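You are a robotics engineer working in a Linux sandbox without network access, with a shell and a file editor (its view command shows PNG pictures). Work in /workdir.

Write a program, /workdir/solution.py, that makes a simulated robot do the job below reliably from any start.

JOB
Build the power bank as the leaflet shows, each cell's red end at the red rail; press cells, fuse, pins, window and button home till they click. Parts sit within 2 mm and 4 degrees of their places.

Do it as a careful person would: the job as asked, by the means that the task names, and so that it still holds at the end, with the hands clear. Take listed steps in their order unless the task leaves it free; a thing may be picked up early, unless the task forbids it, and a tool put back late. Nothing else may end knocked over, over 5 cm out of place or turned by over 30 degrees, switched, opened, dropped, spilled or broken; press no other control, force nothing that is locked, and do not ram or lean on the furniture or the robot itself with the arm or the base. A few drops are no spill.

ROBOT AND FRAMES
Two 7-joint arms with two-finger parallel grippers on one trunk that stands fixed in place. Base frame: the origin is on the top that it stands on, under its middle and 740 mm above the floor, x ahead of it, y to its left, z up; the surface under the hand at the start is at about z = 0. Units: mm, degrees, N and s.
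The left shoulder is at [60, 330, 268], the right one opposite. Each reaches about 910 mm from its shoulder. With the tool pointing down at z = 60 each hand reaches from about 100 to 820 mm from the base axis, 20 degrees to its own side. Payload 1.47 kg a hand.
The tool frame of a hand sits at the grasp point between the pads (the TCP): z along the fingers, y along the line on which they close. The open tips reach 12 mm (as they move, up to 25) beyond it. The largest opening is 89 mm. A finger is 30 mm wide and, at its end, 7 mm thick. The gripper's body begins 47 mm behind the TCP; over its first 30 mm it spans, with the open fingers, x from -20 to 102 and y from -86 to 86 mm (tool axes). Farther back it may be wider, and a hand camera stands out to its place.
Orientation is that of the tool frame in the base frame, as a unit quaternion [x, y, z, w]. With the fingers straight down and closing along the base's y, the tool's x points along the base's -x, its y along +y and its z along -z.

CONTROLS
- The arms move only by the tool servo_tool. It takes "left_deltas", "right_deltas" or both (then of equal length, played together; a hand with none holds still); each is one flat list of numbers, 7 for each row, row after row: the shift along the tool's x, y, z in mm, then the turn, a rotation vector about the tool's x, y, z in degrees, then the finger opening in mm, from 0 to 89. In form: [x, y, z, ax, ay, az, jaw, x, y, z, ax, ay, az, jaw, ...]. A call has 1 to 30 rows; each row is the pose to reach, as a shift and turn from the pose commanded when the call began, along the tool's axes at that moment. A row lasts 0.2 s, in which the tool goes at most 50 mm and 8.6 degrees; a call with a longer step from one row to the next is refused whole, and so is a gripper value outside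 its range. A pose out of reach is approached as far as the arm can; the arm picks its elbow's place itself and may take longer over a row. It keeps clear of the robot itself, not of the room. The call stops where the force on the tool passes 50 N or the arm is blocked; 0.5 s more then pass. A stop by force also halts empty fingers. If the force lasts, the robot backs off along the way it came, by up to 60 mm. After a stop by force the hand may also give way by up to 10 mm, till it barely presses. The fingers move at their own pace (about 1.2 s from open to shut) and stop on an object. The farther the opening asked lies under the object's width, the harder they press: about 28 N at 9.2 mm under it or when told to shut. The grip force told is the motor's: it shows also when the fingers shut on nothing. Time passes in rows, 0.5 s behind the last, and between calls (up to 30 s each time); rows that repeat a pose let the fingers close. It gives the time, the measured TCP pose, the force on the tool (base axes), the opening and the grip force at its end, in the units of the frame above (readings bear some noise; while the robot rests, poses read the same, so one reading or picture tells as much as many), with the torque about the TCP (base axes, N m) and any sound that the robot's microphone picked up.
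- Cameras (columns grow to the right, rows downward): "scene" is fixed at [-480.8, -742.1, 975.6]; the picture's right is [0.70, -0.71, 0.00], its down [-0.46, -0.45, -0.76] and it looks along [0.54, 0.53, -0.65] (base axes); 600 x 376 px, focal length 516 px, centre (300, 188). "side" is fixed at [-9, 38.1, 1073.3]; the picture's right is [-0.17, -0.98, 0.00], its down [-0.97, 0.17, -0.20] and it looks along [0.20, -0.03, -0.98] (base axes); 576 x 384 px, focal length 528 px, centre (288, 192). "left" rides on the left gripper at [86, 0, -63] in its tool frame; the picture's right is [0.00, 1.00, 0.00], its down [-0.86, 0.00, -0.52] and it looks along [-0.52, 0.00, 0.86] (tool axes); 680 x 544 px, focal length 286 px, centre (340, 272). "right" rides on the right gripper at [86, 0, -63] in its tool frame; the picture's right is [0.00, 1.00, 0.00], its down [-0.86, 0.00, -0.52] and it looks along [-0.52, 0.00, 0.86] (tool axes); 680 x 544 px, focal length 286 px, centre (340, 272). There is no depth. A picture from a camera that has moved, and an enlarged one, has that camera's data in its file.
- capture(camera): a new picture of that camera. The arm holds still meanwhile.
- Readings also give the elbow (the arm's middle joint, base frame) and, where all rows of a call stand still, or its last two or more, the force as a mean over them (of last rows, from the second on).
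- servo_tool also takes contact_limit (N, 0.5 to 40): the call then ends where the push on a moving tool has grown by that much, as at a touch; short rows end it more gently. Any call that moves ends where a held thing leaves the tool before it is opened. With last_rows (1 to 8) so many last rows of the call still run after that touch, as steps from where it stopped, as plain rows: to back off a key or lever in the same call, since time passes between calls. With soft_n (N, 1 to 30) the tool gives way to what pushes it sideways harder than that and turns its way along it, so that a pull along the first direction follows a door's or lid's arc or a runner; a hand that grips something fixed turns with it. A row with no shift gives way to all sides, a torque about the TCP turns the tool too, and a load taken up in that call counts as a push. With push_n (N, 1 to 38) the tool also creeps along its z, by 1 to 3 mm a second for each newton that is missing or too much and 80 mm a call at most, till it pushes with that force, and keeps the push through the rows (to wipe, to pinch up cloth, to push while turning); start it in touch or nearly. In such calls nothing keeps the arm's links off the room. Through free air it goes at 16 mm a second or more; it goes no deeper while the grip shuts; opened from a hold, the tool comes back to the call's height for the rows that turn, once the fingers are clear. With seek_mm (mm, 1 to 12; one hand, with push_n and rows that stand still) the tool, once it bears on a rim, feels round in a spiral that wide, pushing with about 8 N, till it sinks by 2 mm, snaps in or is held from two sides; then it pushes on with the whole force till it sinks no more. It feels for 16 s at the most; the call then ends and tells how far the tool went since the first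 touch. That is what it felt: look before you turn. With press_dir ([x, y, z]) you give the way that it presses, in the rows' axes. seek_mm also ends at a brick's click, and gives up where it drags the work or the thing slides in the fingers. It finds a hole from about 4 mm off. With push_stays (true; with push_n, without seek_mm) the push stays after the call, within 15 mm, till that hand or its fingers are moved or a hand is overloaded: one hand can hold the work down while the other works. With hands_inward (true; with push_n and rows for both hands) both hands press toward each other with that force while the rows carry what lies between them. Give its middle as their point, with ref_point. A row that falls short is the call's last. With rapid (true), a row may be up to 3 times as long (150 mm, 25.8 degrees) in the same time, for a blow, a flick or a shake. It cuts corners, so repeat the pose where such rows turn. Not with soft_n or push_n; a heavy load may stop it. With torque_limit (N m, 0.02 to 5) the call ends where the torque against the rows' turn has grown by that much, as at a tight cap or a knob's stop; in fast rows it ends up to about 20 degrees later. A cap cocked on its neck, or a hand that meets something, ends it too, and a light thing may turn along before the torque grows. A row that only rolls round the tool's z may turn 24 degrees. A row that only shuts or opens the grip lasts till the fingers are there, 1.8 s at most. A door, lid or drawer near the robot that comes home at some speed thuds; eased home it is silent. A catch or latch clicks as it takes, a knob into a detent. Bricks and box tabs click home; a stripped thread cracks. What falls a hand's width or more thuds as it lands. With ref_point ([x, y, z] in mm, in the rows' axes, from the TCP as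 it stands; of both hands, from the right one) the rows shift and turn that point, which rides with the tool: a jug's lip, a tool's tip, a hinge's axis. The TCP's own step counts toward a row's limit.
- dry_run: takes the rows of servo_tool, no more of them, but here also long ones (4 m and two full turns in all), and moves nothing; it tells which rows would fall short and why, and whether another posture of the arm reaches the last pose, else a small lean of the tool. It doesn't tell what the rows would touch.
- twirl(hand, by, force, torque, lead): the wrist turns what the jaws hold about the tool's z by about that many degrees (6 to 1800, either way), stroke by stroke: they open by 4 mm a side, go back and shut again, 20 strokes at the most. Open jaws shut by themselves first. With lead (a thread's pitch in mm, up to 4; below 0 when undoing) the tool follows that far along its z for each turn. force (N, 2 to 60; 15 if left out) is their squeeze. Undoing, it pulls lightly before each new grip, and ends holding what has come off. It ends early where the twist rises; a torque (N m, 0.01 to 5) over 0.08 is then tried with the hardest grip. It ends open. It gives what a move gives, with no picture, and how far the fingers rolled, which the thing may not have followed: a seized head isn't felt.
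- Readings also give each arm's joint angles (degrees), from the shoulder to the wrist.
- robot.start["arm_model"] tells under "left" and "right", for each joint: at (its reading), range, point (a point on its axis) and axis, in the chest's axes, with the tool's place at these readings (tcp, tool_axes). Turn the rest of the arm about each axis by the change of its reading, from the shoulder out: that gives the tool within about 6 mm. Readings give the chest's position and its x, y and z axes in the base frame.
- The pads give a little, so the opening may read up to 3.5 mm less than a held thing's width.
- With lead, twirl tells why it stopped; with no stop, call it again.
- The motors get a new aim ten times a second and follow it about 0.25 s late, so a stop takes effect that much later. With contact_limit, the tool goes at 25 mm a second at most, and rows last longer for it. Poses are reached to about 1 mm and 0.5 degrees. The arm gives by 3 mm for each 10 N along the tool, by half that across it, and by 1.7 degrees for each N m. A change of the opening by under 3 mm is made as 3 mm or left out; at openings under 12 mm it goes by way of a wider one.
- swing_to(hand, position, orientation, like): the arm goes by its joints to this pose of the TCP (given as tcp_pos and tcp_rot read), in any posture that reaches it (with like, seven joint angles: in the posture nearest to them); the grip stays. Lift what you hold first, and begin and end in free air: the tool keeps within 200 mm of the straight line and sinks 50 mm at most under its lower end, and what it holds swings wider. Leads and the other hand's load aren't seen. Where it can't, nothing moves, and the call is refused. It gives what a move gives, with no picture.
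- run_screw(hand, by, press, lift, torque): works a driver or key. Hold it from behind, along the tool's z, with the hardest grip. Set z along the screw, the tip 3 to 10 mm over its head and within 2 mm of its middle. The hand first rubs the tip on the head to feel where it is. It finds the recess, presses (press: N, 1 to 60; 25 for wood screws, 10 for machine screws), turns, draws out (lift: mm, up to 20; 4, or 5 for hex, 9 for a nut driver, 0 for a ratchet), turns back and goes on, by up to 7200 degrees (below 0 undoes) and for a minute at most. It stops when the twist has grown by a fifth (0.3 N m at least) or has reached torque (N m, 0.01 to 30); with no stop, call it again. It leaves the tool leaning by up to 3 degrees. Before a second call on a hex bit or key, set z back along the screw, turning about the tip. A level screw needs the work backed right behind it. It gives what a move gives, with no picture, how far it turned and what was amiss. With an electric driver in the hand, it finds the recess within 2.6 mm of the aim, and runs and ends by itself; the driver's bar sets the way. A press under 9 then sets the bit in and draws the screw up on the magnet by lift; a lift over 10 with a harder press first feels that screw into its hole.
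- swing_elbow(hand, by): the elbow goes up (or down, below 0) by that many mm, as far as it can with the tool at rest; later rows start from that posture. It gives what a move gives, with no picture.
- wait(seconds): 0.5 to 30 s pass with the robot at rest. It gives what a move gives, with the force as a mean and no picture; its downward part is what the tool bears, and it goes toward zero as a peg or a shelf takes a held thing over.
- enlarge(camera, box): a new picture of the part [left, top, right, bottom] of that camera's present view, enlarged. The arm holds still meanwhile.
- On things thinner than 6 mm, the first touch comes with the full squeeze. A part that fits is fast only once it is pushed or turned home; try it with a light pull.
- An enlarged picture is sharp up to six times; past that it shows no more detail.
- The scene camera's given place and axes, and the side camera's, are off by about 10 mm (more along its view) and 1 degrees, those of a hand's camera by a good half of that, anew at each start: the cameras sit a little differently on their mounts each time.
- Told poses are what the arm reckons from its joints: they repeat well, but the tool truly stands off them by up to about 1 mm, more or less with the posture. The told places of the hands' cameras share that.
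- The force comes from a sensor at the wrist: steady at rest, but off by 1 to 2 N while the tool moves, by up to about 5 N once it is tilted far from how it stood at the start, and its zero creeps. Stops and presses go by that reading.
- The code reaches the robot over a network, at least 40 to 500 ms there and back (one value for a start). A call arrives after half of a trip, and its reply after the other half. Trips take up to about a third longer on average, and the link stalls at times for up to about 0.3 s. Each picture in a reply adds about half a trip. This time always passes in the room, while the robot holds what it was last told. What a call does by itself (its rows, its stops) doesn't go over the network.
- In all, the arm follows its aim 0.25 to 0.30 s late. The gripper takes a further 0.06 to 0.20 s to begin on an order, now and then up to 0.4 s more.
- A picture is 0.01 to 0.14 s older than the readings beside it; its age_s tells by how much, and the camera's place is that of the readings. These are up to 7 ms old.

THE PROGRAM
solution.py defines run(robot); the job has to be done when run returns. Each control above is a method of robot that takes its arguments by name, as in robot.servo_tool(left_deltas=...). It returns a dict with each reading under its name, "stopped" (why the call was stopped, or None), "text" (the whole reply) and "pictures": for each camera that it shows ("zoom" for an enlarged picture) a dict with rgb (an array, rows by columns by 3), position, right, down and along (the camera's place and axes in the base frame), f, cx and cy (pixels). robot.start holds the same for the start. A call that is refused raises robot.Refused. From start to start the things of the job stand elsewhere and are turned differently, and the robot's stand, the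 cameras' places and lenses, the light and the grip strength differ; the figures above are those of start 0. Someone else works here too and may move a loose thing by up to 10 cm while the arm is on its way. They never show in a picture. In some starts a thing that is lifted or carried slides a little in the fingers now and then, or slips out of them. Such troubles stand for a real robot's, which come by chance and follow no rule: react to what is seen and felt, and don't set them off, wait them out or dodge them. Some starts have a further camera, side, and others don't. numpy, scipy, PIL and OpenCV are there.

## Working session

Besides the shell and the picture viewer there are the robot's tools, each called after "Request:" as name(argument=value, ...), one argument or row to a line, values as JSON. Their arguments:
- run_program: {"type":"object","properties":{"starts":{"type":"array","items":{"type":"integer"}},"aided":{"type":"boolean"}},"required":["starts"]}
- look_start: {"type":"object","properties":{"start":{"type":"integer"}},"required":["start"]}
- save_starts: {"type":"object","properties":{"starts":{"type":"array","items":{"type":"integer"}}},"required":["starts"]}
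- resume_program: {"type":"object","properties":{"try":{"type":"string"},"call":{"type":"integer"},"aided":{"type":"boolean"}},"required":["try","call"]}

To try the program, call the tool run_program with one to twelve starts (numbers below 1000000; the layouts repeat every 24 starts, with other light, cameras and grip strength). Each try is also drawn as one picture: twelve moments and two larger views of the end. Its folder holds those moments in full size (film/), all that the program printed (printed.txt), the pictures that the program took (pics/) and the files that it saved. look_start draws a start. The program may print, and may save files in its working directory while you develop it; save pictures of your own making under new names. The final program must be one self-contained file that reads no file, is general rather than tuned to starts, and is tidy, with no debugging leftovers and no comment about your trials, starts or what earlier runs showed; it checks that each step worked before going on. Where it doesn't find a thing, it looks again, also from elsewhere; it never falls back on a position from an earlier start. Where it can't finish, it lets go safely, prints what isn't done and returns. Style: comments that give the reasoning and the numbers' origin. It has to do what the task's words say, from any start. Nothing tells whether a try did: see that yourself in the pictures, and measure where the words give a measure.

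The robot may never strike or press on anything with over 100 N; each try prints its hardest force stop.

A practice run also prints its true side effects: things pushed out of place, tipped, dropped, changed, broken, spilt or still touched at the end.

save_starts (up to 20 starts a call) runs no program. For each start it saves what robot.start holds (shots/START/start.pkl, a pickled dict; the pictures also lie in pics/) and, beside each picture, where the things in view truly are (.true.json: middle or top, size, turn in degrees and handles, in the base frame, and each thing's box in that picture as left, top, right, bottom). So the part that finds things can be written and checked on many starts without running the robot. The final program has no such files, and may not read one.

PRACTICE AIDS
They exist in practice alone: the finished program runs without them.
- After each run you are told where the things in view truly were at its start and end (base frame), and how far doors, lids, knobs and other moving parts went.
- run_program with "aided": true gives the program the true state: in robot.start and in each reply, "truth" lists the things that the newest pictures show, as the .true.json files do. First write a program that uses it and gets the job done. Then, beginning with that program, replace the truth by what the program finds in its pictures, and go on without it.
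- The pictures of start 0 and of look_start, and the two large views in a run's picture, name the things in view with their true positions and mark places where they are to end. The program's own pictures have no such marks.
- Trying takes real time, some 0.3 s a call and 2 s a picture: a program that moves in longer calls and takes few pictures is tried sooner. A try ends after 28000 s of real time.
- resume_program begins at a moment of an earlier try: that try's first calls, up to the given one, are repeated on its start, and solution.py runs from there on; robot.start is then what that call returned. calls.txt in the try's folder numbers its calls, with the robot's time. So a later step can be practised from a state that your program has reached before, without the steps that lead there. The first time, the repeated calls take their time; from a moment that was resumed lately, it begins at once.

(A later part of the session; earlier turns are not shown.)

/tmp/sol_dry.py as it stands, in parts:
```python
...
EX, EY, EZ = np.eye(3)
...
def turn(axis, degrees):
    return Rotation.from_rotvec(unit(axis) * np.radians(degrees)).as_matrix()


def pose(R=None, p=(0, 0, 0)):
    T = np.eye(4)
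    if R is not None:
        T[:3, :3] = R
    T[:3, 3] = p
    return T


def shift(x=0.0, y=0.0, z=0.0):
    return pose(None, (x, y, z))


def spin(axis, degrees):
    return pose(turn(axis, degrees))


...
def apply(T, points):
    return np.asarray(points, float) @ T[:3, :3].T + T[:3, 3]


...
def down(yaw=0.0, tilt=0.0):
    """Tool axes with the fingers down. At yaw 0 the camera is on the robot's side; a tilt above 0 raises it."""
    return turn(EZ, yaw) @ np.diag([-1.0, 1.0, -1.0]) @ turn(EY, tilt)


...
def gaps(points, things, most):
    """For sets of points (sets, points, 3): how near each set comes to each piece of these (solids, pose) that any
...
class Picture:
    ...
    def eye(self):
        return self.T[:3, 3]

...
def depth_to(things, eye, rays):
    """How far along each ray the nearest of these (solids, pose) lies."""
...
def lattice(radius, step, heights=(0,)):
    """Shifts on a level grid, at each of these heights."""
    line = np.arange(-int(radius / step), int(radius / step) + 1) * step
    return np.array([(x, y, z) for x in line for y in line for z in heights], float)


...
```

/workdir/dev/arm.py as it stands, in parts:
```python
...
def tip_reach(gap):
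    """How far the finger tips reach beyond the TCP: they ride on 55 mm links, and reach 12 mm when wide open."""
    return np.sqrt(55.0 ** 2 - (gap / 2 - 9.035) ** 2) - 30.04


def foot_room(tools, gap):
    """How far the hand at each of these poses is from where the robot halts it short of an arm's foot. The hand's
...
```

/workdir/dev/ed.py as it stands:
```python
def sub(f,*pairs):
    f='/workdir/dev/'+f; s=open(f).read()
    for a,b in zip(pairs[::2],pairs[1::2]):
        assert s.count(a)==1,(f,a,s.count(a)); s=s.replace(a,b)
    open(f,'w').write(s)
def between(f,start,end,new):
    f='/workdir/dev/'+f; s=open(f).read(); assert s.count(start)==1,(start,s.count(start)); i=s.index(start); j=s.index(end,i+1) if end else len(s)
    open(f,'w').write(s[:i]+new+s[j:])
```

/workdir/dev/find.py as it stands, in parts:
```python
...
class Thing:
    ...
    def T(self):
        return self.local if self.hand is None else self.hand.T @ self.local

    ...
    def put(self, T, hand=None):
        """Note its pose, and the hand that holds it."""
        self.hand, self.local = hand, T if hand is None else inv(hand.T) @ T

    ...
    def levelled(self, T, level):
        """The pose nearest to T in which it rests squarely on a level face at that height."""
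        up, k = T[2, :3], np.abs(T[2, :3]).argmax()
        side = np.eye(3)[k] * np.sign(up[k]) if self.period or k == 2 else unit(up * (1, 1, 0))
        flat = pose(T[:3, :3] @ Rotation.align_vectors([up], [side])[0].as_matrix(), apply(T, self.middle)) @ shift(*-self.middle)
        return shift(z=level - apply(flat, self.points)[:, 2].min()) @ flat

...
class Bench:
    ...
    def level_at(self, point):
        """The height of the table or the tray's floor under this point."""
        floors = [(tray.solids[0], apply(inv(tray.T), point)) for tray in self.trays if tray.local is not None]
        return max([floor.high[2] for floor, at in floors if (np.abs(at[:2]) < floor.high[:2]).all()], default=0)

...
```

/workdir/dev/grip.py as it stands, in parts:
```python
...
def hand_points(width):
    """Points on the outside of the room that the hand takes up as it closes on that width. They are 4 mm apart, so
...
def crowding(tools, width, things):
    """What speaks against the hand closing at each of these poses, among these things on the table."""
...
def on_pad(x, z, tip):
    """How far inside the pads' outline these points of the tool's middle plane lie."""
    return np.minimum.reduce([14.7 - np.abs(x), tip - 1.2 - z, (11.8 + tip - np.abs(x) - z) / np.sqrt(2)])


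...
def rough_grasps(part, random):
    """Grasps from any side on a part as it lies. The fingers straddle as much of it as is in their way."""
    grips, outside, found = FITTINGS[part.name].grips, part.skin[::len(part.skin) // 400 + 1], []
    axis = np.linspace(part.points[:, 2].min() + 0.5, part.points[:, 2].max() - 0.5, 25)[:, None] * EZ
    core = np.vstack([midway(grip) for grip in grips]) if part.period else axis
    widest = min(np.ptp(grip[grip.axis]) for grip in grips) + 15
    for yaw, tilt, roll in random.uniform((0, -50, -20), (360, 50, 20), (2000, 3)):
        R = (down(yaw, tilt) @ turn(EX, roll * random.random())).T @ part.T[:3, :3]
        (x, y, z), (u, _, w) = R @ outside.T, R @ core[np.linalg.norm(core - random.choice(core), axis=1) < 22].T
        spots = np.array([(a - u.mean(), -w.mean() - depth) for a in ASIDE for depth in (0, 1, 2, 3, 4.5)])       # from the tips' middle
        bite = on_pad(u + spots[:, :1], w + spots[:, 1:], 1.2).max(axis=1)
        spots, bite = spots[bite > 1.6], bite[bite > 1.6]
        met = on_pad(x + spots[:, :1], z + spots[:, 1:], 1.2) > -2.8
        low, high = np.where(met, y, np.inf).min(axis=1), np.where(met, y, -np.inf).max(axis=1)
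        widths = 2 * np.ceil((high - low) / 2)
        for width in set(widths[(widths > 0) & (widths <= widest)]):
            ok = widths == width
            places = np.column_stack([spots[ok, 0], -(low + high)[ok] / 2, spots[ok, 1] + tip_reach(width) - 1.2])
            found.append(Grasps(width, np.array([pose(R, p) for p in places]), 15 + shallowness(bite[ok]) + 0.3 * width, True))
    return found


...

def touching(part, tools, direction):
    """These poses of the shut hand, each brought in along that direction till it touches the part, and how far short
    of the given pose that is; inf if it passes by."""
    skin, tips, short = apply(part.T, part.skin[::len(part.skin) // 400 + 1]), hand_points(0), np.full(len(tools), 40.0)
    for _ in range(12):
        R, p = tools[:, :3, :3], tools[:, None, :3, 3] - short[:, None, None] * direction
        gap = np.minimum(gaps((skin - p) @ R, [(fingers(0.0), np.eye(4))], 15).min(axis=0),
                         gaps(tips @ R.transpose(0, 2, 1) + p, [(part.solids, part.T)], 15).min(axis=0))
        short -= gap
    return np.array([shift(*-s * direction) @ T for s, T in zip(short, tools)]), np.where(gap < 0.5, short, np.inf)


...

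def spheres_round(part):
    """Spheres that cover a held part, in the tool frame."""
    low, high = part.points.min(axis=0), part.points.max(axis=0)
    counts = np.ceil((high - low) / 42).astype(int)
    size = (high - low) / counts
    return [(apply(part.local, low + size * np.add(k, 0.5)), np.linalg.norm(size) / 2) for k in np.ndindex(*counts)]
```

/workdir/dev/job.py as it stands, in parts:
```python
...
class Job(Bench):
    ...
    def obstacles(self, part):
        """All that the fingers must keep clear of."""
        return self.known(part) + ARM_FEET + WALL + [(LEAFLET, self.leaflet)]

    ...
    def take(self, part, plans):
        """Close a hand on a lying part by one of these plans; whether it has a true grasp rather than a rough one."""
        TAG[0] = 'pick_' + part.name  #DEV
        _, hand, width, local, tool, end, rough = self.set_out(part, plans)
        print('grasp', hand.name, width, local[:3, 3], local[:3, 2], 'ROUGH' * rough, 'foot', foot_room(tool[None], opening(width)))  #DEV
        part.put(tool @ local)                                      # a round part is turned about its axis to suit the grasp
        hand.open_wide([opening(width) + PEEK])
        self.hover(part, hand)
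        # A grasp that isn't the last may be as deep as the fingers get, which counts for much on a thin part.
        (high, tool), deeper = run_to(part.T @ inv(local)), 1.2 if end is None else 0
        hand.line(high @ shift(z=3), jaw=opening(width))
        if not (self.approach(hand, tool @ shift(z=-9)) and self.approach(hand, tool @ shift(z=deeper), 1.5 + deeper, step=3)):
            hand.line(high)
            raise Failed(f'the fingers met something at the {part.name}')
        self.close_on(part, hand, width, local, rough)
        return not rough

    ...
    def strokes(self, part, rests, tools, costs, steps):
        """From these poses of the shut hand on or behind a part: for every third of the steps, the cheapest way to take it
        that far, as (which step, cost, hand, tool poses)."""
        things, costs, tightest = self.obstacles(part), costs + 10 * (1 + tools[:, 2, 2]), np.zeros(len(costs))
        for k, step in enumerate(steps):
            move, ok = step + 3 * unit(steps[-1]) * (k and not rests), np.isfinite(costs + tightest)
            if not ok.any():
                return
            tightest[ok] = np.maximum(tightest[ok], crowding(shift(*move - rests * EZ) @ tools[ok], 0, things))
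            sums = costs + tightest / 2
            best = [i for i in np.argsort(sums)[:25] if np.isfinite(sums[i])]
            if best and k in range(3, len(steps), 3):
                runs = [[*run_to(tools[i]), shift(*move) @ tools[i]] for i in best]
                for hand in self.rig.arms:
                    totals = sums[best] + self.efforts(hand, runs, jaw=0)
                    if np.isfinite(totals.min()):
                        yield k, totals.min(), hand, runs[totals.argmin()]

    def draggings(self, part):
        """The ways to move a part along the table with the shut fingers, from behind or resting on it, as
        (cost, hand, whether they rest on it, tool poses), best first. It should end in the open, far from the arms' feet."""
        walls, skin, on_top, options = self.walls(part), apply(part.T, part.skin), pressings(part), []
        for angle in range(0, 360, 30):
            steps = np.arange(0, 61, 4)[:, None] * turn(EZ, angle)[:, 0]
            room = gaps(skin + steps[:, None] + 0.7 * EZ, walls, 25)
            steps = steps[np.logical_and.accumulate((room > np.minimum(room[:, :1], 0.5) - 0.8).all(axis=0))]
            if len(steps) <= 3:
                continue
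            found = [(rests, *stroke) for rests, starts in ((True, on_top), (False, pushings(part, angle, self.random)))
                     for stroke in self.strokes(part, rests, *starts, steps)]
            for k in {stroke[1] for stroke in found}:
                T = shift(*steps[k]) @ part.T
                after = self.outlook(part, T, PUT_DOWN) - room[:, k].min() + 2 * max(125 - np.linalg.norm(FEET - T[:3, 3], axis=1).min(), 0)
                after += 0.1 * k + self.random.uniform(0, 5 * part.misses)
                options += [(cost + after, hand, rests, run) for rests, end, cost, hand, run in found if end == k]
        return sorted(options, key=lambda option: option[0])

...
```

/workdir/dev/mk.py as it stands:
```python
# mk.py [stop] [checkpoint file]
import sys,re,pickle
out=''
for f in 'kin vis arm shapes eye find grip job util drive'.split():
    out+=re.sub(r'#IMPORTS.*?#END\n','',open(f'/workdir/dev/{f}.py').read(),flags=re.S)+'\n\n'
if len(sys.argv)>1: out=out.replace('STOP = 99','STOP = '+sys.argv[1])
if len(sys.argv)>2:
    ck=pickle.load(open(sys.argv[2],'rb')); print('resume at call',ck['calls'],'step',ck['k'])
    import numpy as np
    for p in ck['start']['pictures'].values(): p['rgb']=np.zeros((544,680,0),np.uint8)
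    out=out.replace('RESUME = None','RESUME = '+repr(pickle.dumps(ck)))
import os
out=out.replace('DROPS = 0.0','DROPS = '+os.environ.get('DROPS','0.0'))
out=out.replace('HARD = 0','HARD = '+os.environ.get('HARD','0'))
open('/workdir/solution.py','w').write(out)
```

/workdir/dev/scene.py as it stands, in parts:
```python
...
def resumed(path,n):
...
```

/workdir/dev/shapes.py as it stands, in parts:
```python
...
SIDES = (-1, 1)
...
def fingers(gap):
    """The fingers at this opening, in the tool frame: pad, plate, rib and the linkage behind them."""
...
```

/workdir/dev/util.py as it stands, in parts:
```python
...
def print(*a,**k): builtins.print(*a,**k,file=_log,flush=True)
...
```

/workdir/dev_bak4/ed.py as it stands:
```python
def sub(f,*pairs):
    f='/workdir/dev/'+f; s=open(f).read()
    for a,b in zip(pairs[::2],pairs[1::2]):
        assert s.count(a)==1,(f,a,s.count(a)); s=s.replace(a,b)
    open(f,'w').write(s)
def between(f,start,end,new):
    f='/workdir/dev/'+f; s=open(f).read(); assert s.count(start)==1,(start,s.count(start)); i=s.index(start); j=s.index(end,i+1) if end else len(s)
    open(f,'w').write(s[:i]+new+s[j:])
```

```bash
cd /workdir/dev; cat > /tmp/e1.py <<'EOF'
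import sys; sys.path.insert(0,'/workdir/dev')
from ed import *
sub('grip.py','''        met = on_pad(x + spots[:, :1], z + spots[:, 1:], 1.2) > -2.8
        low, high = np.where(met, y, np.inf).min(axis=1), np.where(met, y, -np.inf).max(axis=1)
        widths = 2 * np.ceil((high - low) / 2)
''','''        inside = on_pad(x + spots[:, :1], z + spots[:, 1:], 1.2)
        (low, high), (inner_low, inner_high) = ((np.where(inside > least, y, 99).min(axis=1), np.where(inside > least, y, -99).max(axis=1))
                                                for least in (-2.8, 1))
        widths = 2 * np.ceil((high - low) / 2) * (inner_low - low < 1.5) * (high - inner_high < 1.5)      # the pads' rims would squirt it out
''')
between('grip.py','def touching','def spheres_round','''def touching(part, T, tools, direction):
    """How far short of each of these poses the shut hand, coming in along that direction, touches the part at T; inf if
    it passes by."""
    skin, tips, short = apply(T, part.skin[::len(part.skin) // 400 + 1]), hand_points(0), np.full(len(tools), 40.0)
    tips, going = tips[tips[:, 2] > tip_reach(0) - 30], np.ones(len(tools), bool)
    for _ in range(16):
        if going.any():
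            R, p = tools[going, :3, :3], tools[going, None, :3, 3] - short[going, None, None] * direction
            gap = np.minimum(gaps((skin - p) @ R, [(fingers(0.0), np.eye(4))], 15).min(axis=0),
                             gaps(tips @ R.transpose(0, 2, 1) + p, [(part.solids, T)], 15).min(axis=0))
            short[going] -= gap
            going[going] = gap > 0.15
    return np.where(going, np.inf, short)


def shifted(tools, steps):
    """Each of these poses shifted by its own step."""
    tools = np.array(tools)
    tools[:, :3, 3] += steps
    return tools


def pressings(part):
    """Poses in which the shut finger tips rest on top of a part, with either end or their middle, and their costs.
    A round part would roll rather than come along."""
    spots = apply(part.T, part.solids[0].middle) + lattice(6, 3, [50])
    spots[:, 2] -= [depth_to([(part.solids, part.T)], spot, -EZ[None])[0] for spot in spots]
    top = spots[spots[:, 2] > spots[:, 2].max() - 1].mean(axis=0)
    tools = np.array([pose(R, top - R @ (x, 0, tip_reach(0))) for R in map(down, range(0, 360, 30)) for x in (-11, 0, 11)])
    short = np.minimum(touching(part, part.T, tools, -EZ), 99)
    return shifted(tools, short[:, None] * EZ), 2 * np.abs(short) + (5 if part.period else np.inf)


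def pushings(part, angle, things, random):
    """Poses in which the shut fingers stand 2.5 mm behind a part to push it in this direction, and their costs. It only
    follows if the push goes straight ahead through its middle and not down on it. How the place of the first touch
    changes when the part is shifted or turned a little tells the push's direction and its lever."""
    tips, heights = np.vstack([s.points for s in fingers(0.0)]), apply(part.T, part.points)[:, 2]
    (ahead, across, _), body = turn(EZ, angle).T, apply(part.T, part.solids[0].middle)
    tools = []
    for yaw, lean, leaning, aside, z in random.uniform((0, 0, 0, -14, heights.min() + 1.2), (360, 1, 360, 14, heights.max() - 3), (2500, 5)):
        R = turn(turn(EZ, leaning)[:, 0], 50 * lean ** 0.5) @ down(yaw)
        spots = tips @ R.T
        low = spots[spots[:, 2] < spots[:, 2].min() + 4]
        tools.append(pose(R, (*body[:2], z) + aside * across - np.r_[low[:, :2].mean(axis=0), low[:, 2].min()]))
    tools = np.array(tools)
    tools = tools[np.min([foot_room(tools @ shift(z=-back), 0) for back in (30, 60)], axis=0) > 0]
    short = touching(part, part.T, tools, ahead)
    tools = shifted(tools[short < 99], -short[short < 99, None] * ahead)
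    costs = crowding(shifted(tools, -2.5 * ahead), 0, [*things, (part.solids, shift(*2 * ahead) @ part.T)])
    tools = tools[np.argsort(costs)[:min(400, np.isfinite(costs).sum())]]
    changes = [shift(*1.5 * a * across) for a in SIDES] + [shift(z=-1.5)] + [shift(*body) @ spin(EZ, 12 * a) @ shift(*-body) for a in SIDES]
    left, right, lower, one, other = (np.clip(touching(part, change @ part.T, tools, ahead), -30, 30) for change in changes)
    sideways, downward, lever = np.maximum(np.abs(left), np.abs(right)) / 1.5, np.abs(lower) / 1.5, np.abs(one - other) / np.radians(24)
    return shifted(tools, -2.5 * ahead), (sideways / 0.15) ** 2 + (downward / 0.35) ** 2 + (lever / 1.5) ** 2


''')
sub('job.py','pushings(part, angle, self.random)','pushings(part, angle, self.obstacles(part), self.random)')
EOF
python3 /tmp/e1.py; python3 mk.py; cat > /tmp/t8.py <<'EOF'
import sys,time; sys.path.insert(0,'/workdir/dev')
from scene import *
cases={'0':('038_start48',0,0,(140,375,0)),'6':('038_start54',0,6,(142,379,0)),'3':('038_start51',0,3,(150,297,0)),'13':('038_start37',0,13,(129,257,0))}
for a in sys.argv[1:]:
    run,k,n,at=cases[a]
    g,s=resumed(f'/workdir/runs/{run}/ck{k}.pkl',n); p=min((t for t in s.things if t.name=='pin' and t.local is not None),key=lambda t:np.linalg.norm(t.place-at))
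    p.put(p.levelled(p.T,s.level_at(p.place)))
    print(run,p.place,p.T[:3,2].round(2)); things=s.obstacles(p)
    for angle in range(0,360,30):
        t=time.time(); tools,costs=g['pushings'](p,angle,things,s.random)
        if not len(tools): print(angle,'none'); continue
        cr=g['crowding'](tools,0,things); fr=g['foot_room'](tools,0); i=(costs+cr/2).argmin()
        print(angle,len(tools),'cost',round(costs[i]),'crowd',round(cr[i]),'foot',round(fr[i]),'max',round(fr.max()),'z',tools[i,:3,2],'y',tools[i,:3,1],'tip',apply(tools[i],(0,0,24.2))-p.place,round(time.time()-t,1))
EOF
export OMP_NUM_THREADS=1 OPENBLAS_NUM_THREADS=1; (timeout 500 python3 /tmp/t8.py 0 3 > /tmp/o4.txt 2>&1 &) ; timeout 500 python3 /tmp/t8.py 6 13; sleep 5; cat /tmp/o4.txt
```

```text
038_start54 [141.15 380.01   6.81] [-0.62 -0.78 -0.  ]
0 1 cost 227 crowd 33 foot 1 max 1 z [-0.75 -0.05 -0.66] y [-0.65 -0.08  0.75] tip [-21.93  10.38   7.53] 0.7
30 none
60 none
90 5 cost 84 crowd 14 foot 5 max 5 z [-0.59  0.49 -0.64] y [ 0.56 -0.33 -0.76] tip [  2.95 -10.16   2.5 ] 0.7
120 57 cost 23 crowd 18 foot 4 max 12 z [-0.63  0.41 -0.66] y [ 0.71  0.65 -0.27] tip [ 4.1  -1.08  8.13] 0.9
150 114 cost 10 crowd 3 foot 11 max 20 z [-0.66 -0.11 -0.74] y [-0.69 -0.3   0.66] tip [  9.65 -19.08   1.17] 1.0
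180 123 cost 8 crowd 4 foot 8 max 23 z [-0.56  0.32 -0.77] y [ 0.8  -0.04 -0.6 ] tip [7.8  9.57 8.47] 1.1
210 105 cost 7 crowd 0 foot 15 max 31 z [-0.56  0.48 -0.68] y [-0.7   0.16  0.69] tip [14.68 12.29  4.99] 1.1
240 89 cost 2 crowd 4 foot 25 max 29 z [-0.48  0.42 -0.77] y [ 0.59 -0.49 -0.64] tip [12.86 29.77 -0.56] 1.2
270 64 cost 3 crowd 0 foot 14 max 23 z [-0.61  0.04 -0.79] y [-0.79  0.02  0.61] tip [-10.72  23.15   2.3 ] 0.9
300 37 cost 4 crowd 16 foot 5 max 14 z [-0.65 -0.03 -0.76] y [-0.72 -0.31  0.62] tip [-18.3   20.11   2.29] 0.7
330 7 cost 7 crowd 17 foot 4 max 12 z [-0.64  0.21 -0.74] y [-0.72  0.16  0.67] tip [-15.26  15.87   6.03] 0.7
038_start37 [128.19 257.04   6.83] [-0.27  0.96  0.  ]
0 145 cost 7 crowd 5 foot 8 max 20 z [-0.55  0.47 -0.69] y [-0.42  0.56  0.71] tip [-27.85   0.08   5.55] 1.6
30 349 cost 4 crowd 0 foot 15 max 25 z [-0.34  0.54 -0.77] y [ 0.23 -0.75 -0.62] tip [-24.56  -5.64   3.41] 2.1
60 400 cost 1 crowd 0 foot 21 max 33 z [-0.61  0.37 -0.7 ] y [ 0.55 -0.44 -0.71] tip [-22.32 -13.52   3.62] 2.8
90 397 cost 5 crowd 0 foot 30 max 36 z [-0.57  0.31 -0.76] y [0.25 0.95 0.2 ] tip [ -8.47 -20.46   6.89] 3.0
120 233 cost 4 crowd 7 foot 14 max 35 z [-0.67 -0.1  -0.74] y [-0.19  0.98  0.04] tip [ -2.07 -10.53  11.97] 2.6
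150 155 cost 8 crowd 1 foot 15 max 29 z [-0.44  0.52 -0.74] y [-0.79  0.17  0.59] tip [ 8.94  9.45 10.74] 1.8
180 108 cost 13 crowd 0 foot 14 max 26 z [-0.66 -0.27 -0.7 ] y [-0.71 -0.08  0.7 ] tip [ 4.19 -2.32 10.1 ] 1.5
210 82 cost 9 crowd 14 foot 5 max 21 z [-0.66 -0.27 -0.7 ] y [-0.74  0.06  0.67] tip [ 1.68  2.36 10.79] 1.3
240 44 cost 13 crowd 38 foot 1 max 15 z [-0.41  0.56 -0.72] y [-0.8   0.15  0.58] tip [ 7.41 30.12  8.11] 1.2
270 8 cost 18 crowd 35 foot 1 max 4 z [-0.11  0.7  -0.7 ] y [ 0.5  -0.57 -0.65] tip [ 9.95 29.52 10.01] 1.0
300 1 cost 21077 crowd 19 foot 4 max 4 z [-0.11  0.64 -0.76] y [0.33 0.74 0.58] tip [-25.55   6.57   2.96] 1.0
330 25 cost 56 crowd 13 foot 7 max 20 z [-0.58  0.46 -0.67] y [0.29 0.89 0.36] tip [-27.92   1.27   6.02] 1.2
```

```bash
cd /workdir; ls; ls -la dev; wc dev/*.py; cat /tmp/o4.txt | head -60
```

```text
dev
dev_bak1
dev_bak2
dev_bak3
dev_bak4
pics
runs
shots
solution.py
start0
truth.py
total 404
drwxr-xr-x  3 agent agent  4096 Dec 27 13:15 .
drwxr-xr-x 11 agent agent  4096 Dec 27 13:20 ..
-rw-r--r--  1 agent agent 24804 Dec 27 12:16 arm.py
-rw-r--r--  1 agent agent  2446 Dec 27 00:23 ba.py
-rw-r--r--  1 agent agent  1366 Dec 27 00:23 ba2.py
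-rw-r--r--  1 agent agent  2167 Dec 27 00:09 base.py
-rw-r--r--  1 agent agent   199 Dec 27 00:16 build.py
-rw-r--r--  1 agent agent  1549 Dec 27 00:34 case1.pkl
-rw-r--r--  1 agent agent  2174 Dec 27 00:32 col.py
-rw-r--r--  1 agent agent  1252 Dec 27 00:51 drift.py
-rw-r--r--  1 agent agent  4209 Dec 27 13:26 drive.py
-rw-r--r--  1 agent agent  3308 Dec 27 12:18 dry.py
-rw-r--r--  1 agent agent  3098 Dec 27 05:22 dv.py
-rw-r--r--  1 agent agent   411 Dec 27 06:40 ed.py
-rw-r--r--  1 agent agent  5568 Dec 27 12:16 eye.py
-rw-r--r--  1 agent agent  1930 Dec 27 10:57 fake.py
-rw-r--r--  1 agent agent 21826 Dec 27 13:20 find.py
-rw-r--r--  1 agent agent   868 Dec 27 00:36 fing1.pkl
drwxr-xr-x  2 agent agent  4096 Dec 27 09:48 found
-rw-r--r--  1 agent agent   462 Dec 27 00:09 geo.py
-rw-r--r--  1 agent agent 16908 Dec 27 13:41 grip.py
-rw-r--r--  1 agent agent  1095 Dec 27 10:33 hs.py
-rw-r--r--  1 agent agent 42077 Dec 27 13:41 job.py
-rw-r--r--  1 agent agent  1628 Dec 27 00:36 joint1.pkl
-rw-r--r--  1 agent agent  7309 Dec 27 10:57 kin.py
-rw-r--r--  1 agent agent   995 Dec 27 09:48 lay.py
-rwxr-xr-x  1 agent agent   239 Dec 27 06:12 lg.sh
-rw-r--r--  1 agent agent   813 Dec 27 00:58 lid.pkl
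-rw-r--r--  1 agent agent   958 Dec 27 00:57 m2.py
-rw-r--r--  1 agent agent   769 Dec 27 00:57 m3.py
-rw-r--r--  1 agent agent  1490 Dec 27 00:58 m4.py
-rw-r--r--  1 agent agent   401 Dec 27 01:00 m5.py
-rw-r--r--  1 agent agent  2396 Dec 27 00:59 m6.py
-rw-r--r--  1 agent agent   874 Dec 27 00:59 m7.py
-rw-r--r--  1 agent agent  1648 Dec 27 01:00 m8.py
-rw-r--r--  1 agent agent  1447 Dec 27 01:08 m9.py
-rw-r--r--  1 agent agent  1604 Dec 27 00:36 m_case.py
-rw-r--r--  1 agent agent  2546 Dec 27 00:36 m_fing.py
-rw-r--r--  1 agent agent  1200 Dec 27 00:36 m_joint.py
-rw-r--r--  1 agent agent  3493 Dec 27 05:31 m_parts.py
-rw-r--r--  1 agent agent  3552 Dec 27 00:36 meas.py
-rw-r--r--  1 agent agent   783 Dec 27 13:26 mk.py
-rw-r--r--  1 agent agent   307 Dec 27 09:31 mkx.py
-rw-r--r--  1 agent agent   557 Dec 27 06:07 mo.py
-rw-r--r--  1 agent agent   612 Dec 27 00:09 mont.py
-rw-r--r--  1 agent agent  2293 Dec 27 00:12 ov.py
-rw-r--r--  1 agent agent   868 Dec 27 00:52 park.py
-rw-r--r--  1 agent agent   692 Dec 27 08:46 r1.py
-rw-r--r--  1 agent agent   440 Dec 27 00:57 r2.pkl
-rw-r--r--  1 agent agent  1795 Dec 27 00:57 r3.pkl
-rw-r--r--  1 agent agent  1664 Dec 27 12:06 scene.py
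-rw-r--r--  1 agent agent  6227 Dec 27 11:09 shapes.py
-rw-r--r--  1 agent agent  2014 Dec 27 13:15 sm.py
-rw-r--r--  1 agent agent   699 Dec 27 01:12 t1.py
-rw-r--r--  1 agent agent   744 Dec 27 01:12 t2.py
-rw-r--r--  1 agent agent  1597 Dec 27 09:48 tf.py
-rw-r--r--  1 agent agent  1575 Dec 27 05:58 tg.py
-rw-r--r--  1 agent agent   897 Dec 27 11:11 top.py
-rw-r--r--  1 agent agent  2107 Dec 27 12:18 util.py
-rw-r--r--  1 agent agent   611 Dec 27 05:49 vf.py
-rw-r--r--  1 agent agent 20642 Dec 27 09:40 vis.py
-rw-r--r--  1 agent agent  1812 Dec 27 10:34 wm.py
-rw-r--r--  1 agent agent  1983 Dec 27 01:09 x1.py
-rw-r--r--  1 agent agent  2113 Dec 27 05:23 x2.py
-rw-r--r--  1 agent agent  1298 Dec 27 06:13 x3.py
-rw-r--r--  1 agent agent  2081 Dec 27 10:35 x4.py
-rw-r--r--  1 agent agent   700 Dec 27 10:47 x5.py
   449   3245  24804 dev/arm.py
    45    173   2446 dev/ba.py
    24     76   1366 dev/ba2.py
    37    143   2167 dev/base.py
     7     11    199 dev/build.py
    31    117   2174 dev/col.py
    21     75   1252 dev/drift.py
    81    430   4209 dev/drive.py
    53    210   3308 dev/dry.py
    51    161   3098 dev/dv.py
     8     25    411 dev/ed.py
   109    649   5568 dev/eye.py
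    27     96   1930 dev/fake.py
   348   2854  21826 dev/find.py
    11     28    462 dev/geo.py
   277   2576  16908 dev/grip.py
    14     84   1095 dev/hs.py
   735   5113  42077 dev/job.py
   173   1134   7309 dev/kin.py
    18     77    995 dev/lay.py
    22     61    958 dev/m2.py
    11     88    769 dev/m3.py
    24     73   1490 dev/m4.py
     6     26    401 dev/m5.py
    37    119   2396 dev/m6.py
    15     56    874 dev/m7.py
    20     73   1648 dev/m8.py
    25     92   1447 dev/m9.py
    24     74   1604 dev/m_case.py
    42    133   2546 dev/m_fing.py
    19     95   1200 dev/m_joint.py
    36    175   3493 dev/m_parts.py
    56    253   3552 dev/meas.py
    15     62    783 dev/mk.py
     6     26    307 dev/mkx.py
     8     39    557 dev/mo.py
    12     53    612 dev/mont.py
    38     90   2293 dev/ov.py
    15     87    868 dev/park.py
    13     61    692 dev/r1.py
    28    125   1664 dev/scene.py
    96   1071   6227 dev/shapes.py
    24    169   2014 dev/sm.py
    14     36    699 dev/t1.py
    17     57    744 dev/t2.py
    23    148   1597 dev/tf.py
    18    112   1575 dev/tg.py
    15     43    897 dev/top.py
    28    117   2107 dev/util.py
    13     39    611 dev/vf.py
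   372   2796  20642 dev/vis.py
    24    127   1812 dev/wm.py
    39    141   1983 dev/x1.py
    33    165   2113 dev/x2.py
    25     83   1298 dev/x3.py
    37    117   2081 dev/x4.py
    13     46    700 dev/x5.py
  3782  24405 220858 total
038_start48 [141.29 373.86   6.77] [0.45 0.89 0.  ]
0 7 cost 21 crowd 14 foot 5 max 9 z [-0.7   0.2  -0.69] y [-0.71 -0.09  0.69] tip [-12.93  22.75   8.47] 1.0
30 3 cost 2365 crowd 9 foot 7 max 7 z [-0.75  0.06 -0.66] y [-0.63 -0.36  0.69] tip [-13.15  20.24  12.29] 0.9
60 1 cost 21043 crowd 36 foot 1 max 1 z [-0.4   0.61 -0.68] y [-0.53  0.45  0.72] tip [8.   4.01 9.82] 1.0
90 40 cost 25 crowd 34 foot 1 max 11 z [-0.52 -0.12 -0.84] y [ 0.52  0.74 -0.42] tip [  3.22 -16.14   4.83] 1.0
120 157 cost 7 crowd 8 foot 7 max 19 z [-0.31 -0.13 -0.94] y [ 0.16 -0.98  0.08] tip [ 10.53 -11.59   3.07] 1.4
150 205 cost 3 crowd 3 foot 11 max 25 z [-0.59 -0.03 -0.81] y [ 0.75 -0.39 -0.53] tip [ 11.39 -14.21   1.86] 1.4
180 207 cost 6 crowd 0 foot 20 max 29 z [-0.63 -0.   -0.78] y [-0.6   0.64  0.48] tip [11.64 10.89  4.52] 1.5
210 190 cost 4 crowd 0 foot 15 max 29 z [-0.68  0.14 -0.72] y [-0.62 -0.64  0.46] tip [ 3.47 19.49 12.62] 1.5
240 150 cost 0 crowd 0 foot 18 max 31 z [-0.7   0.23 -0.67] y [ 0.36  0.93 -0.05] tip [ 1.41 23.61  8.78] 1.3
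270 106 cost 2 crowd 0 foot 11 max 24 z [-0.58 -0.15 -0.8 ] y [-0.17  0.98 -0.06] tip [-5.77 22.43  4.47] 1.2
300 68 cost 3 crowd 0 foot 12 max 21 z [-0.65 -0.03 -0.76] y [-0.72 -0.31  0.62] tip [-11.43  29.41   2.32] 1.1
330 28 cost 11 crowd 0 foot 12 max 17 z [-0.64  0.21 -0.74] y [-0.72  0.16  0.67] tip [-8.83 25.93  6.01] 1.1
038_start51 [149.21 297.43  10.82] [0.96 0.27 0.  ]
0 1 cost 21826 crowd 41 foot 1 max 1 z [-0.6   0.39 -0.7 ] y [-0.38  0.63  0.68] tip [-15.36 -12.94   7.9 ] 1.2
30 38 cost 5 crowd 36 foot 1 max 17 z [-0.26 -0.28 -0.92] y [-0.71 -0.59  0.38] tip [  2.39 -22.76   4.49] 1.4
60 184 cost 7 crowd 4 foot 9 max 21 z [ 0.31  0.63 -0.71] y [-0.2  -0.69 -0.7 ] tip [ 9.99 -9.45  6.83] 1.9
90 350 cost 5 crowd 0 foot 12 max 22 z [-0.53  0.08 -0.85] y [-0.3   0.91  0.27] tip [ -1.56 -19.09   5.76] 2.4
120 400 cost 4 crowd 0 foot 13 max 22 z [-0.68 -0.15 -0.72] y [-0.11  0.99 -0.11] tip [  2.96 -13.96   8.14] 3.2
150 359 cost 8 crowd 0 foot 14 max 26 z [-0.68  0.27 -0.68] y [-0.05  0.91  0.41] tip [ 9.    1.88 11.89] 2.9
180 320 cost 3 crowd 0 foot 27 max 28 z [-0.03  0.58 -0.81] y [-0.07 -0.81 -0.58] tip [30.88 10.96  3.83] 2.4
210 342 cost 2 crowd 0 foot 17 max 26 z [-0.75  0.14 -0.65] y [ 0.62 -0.21 -0.76] tip [13.36 22.38  6.99] 2.8
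240 255 cost 2 crowd 4 foot 12 max 21 z [-0.63  0.11 -0.77] y [ 0.75 -0.19 -0.64] tip [ 9.68 26.59  4.5 ] 2.2
270 125 cost 11 crowd 10 foot 7 max 18 z [-0.4   0.46 -0.79] y [-0.7   0.4   0.59] tip [10.86 28.5   6.17] 1.5
300 36 cost 16 crowd 6 foot 8 max 9 z [-0.35  0.58 -0.73] y [-0.57  0.49  0.66] tip [10.16 23.57 10.06] 1.2
330 3 cost 87 crowd 22 foot 4 max 4 z [-0.53  0.49 -0.69] y [-0.61  0.35  0.71] tip [ 2.99 25.2   7.2 ] 1.2
```

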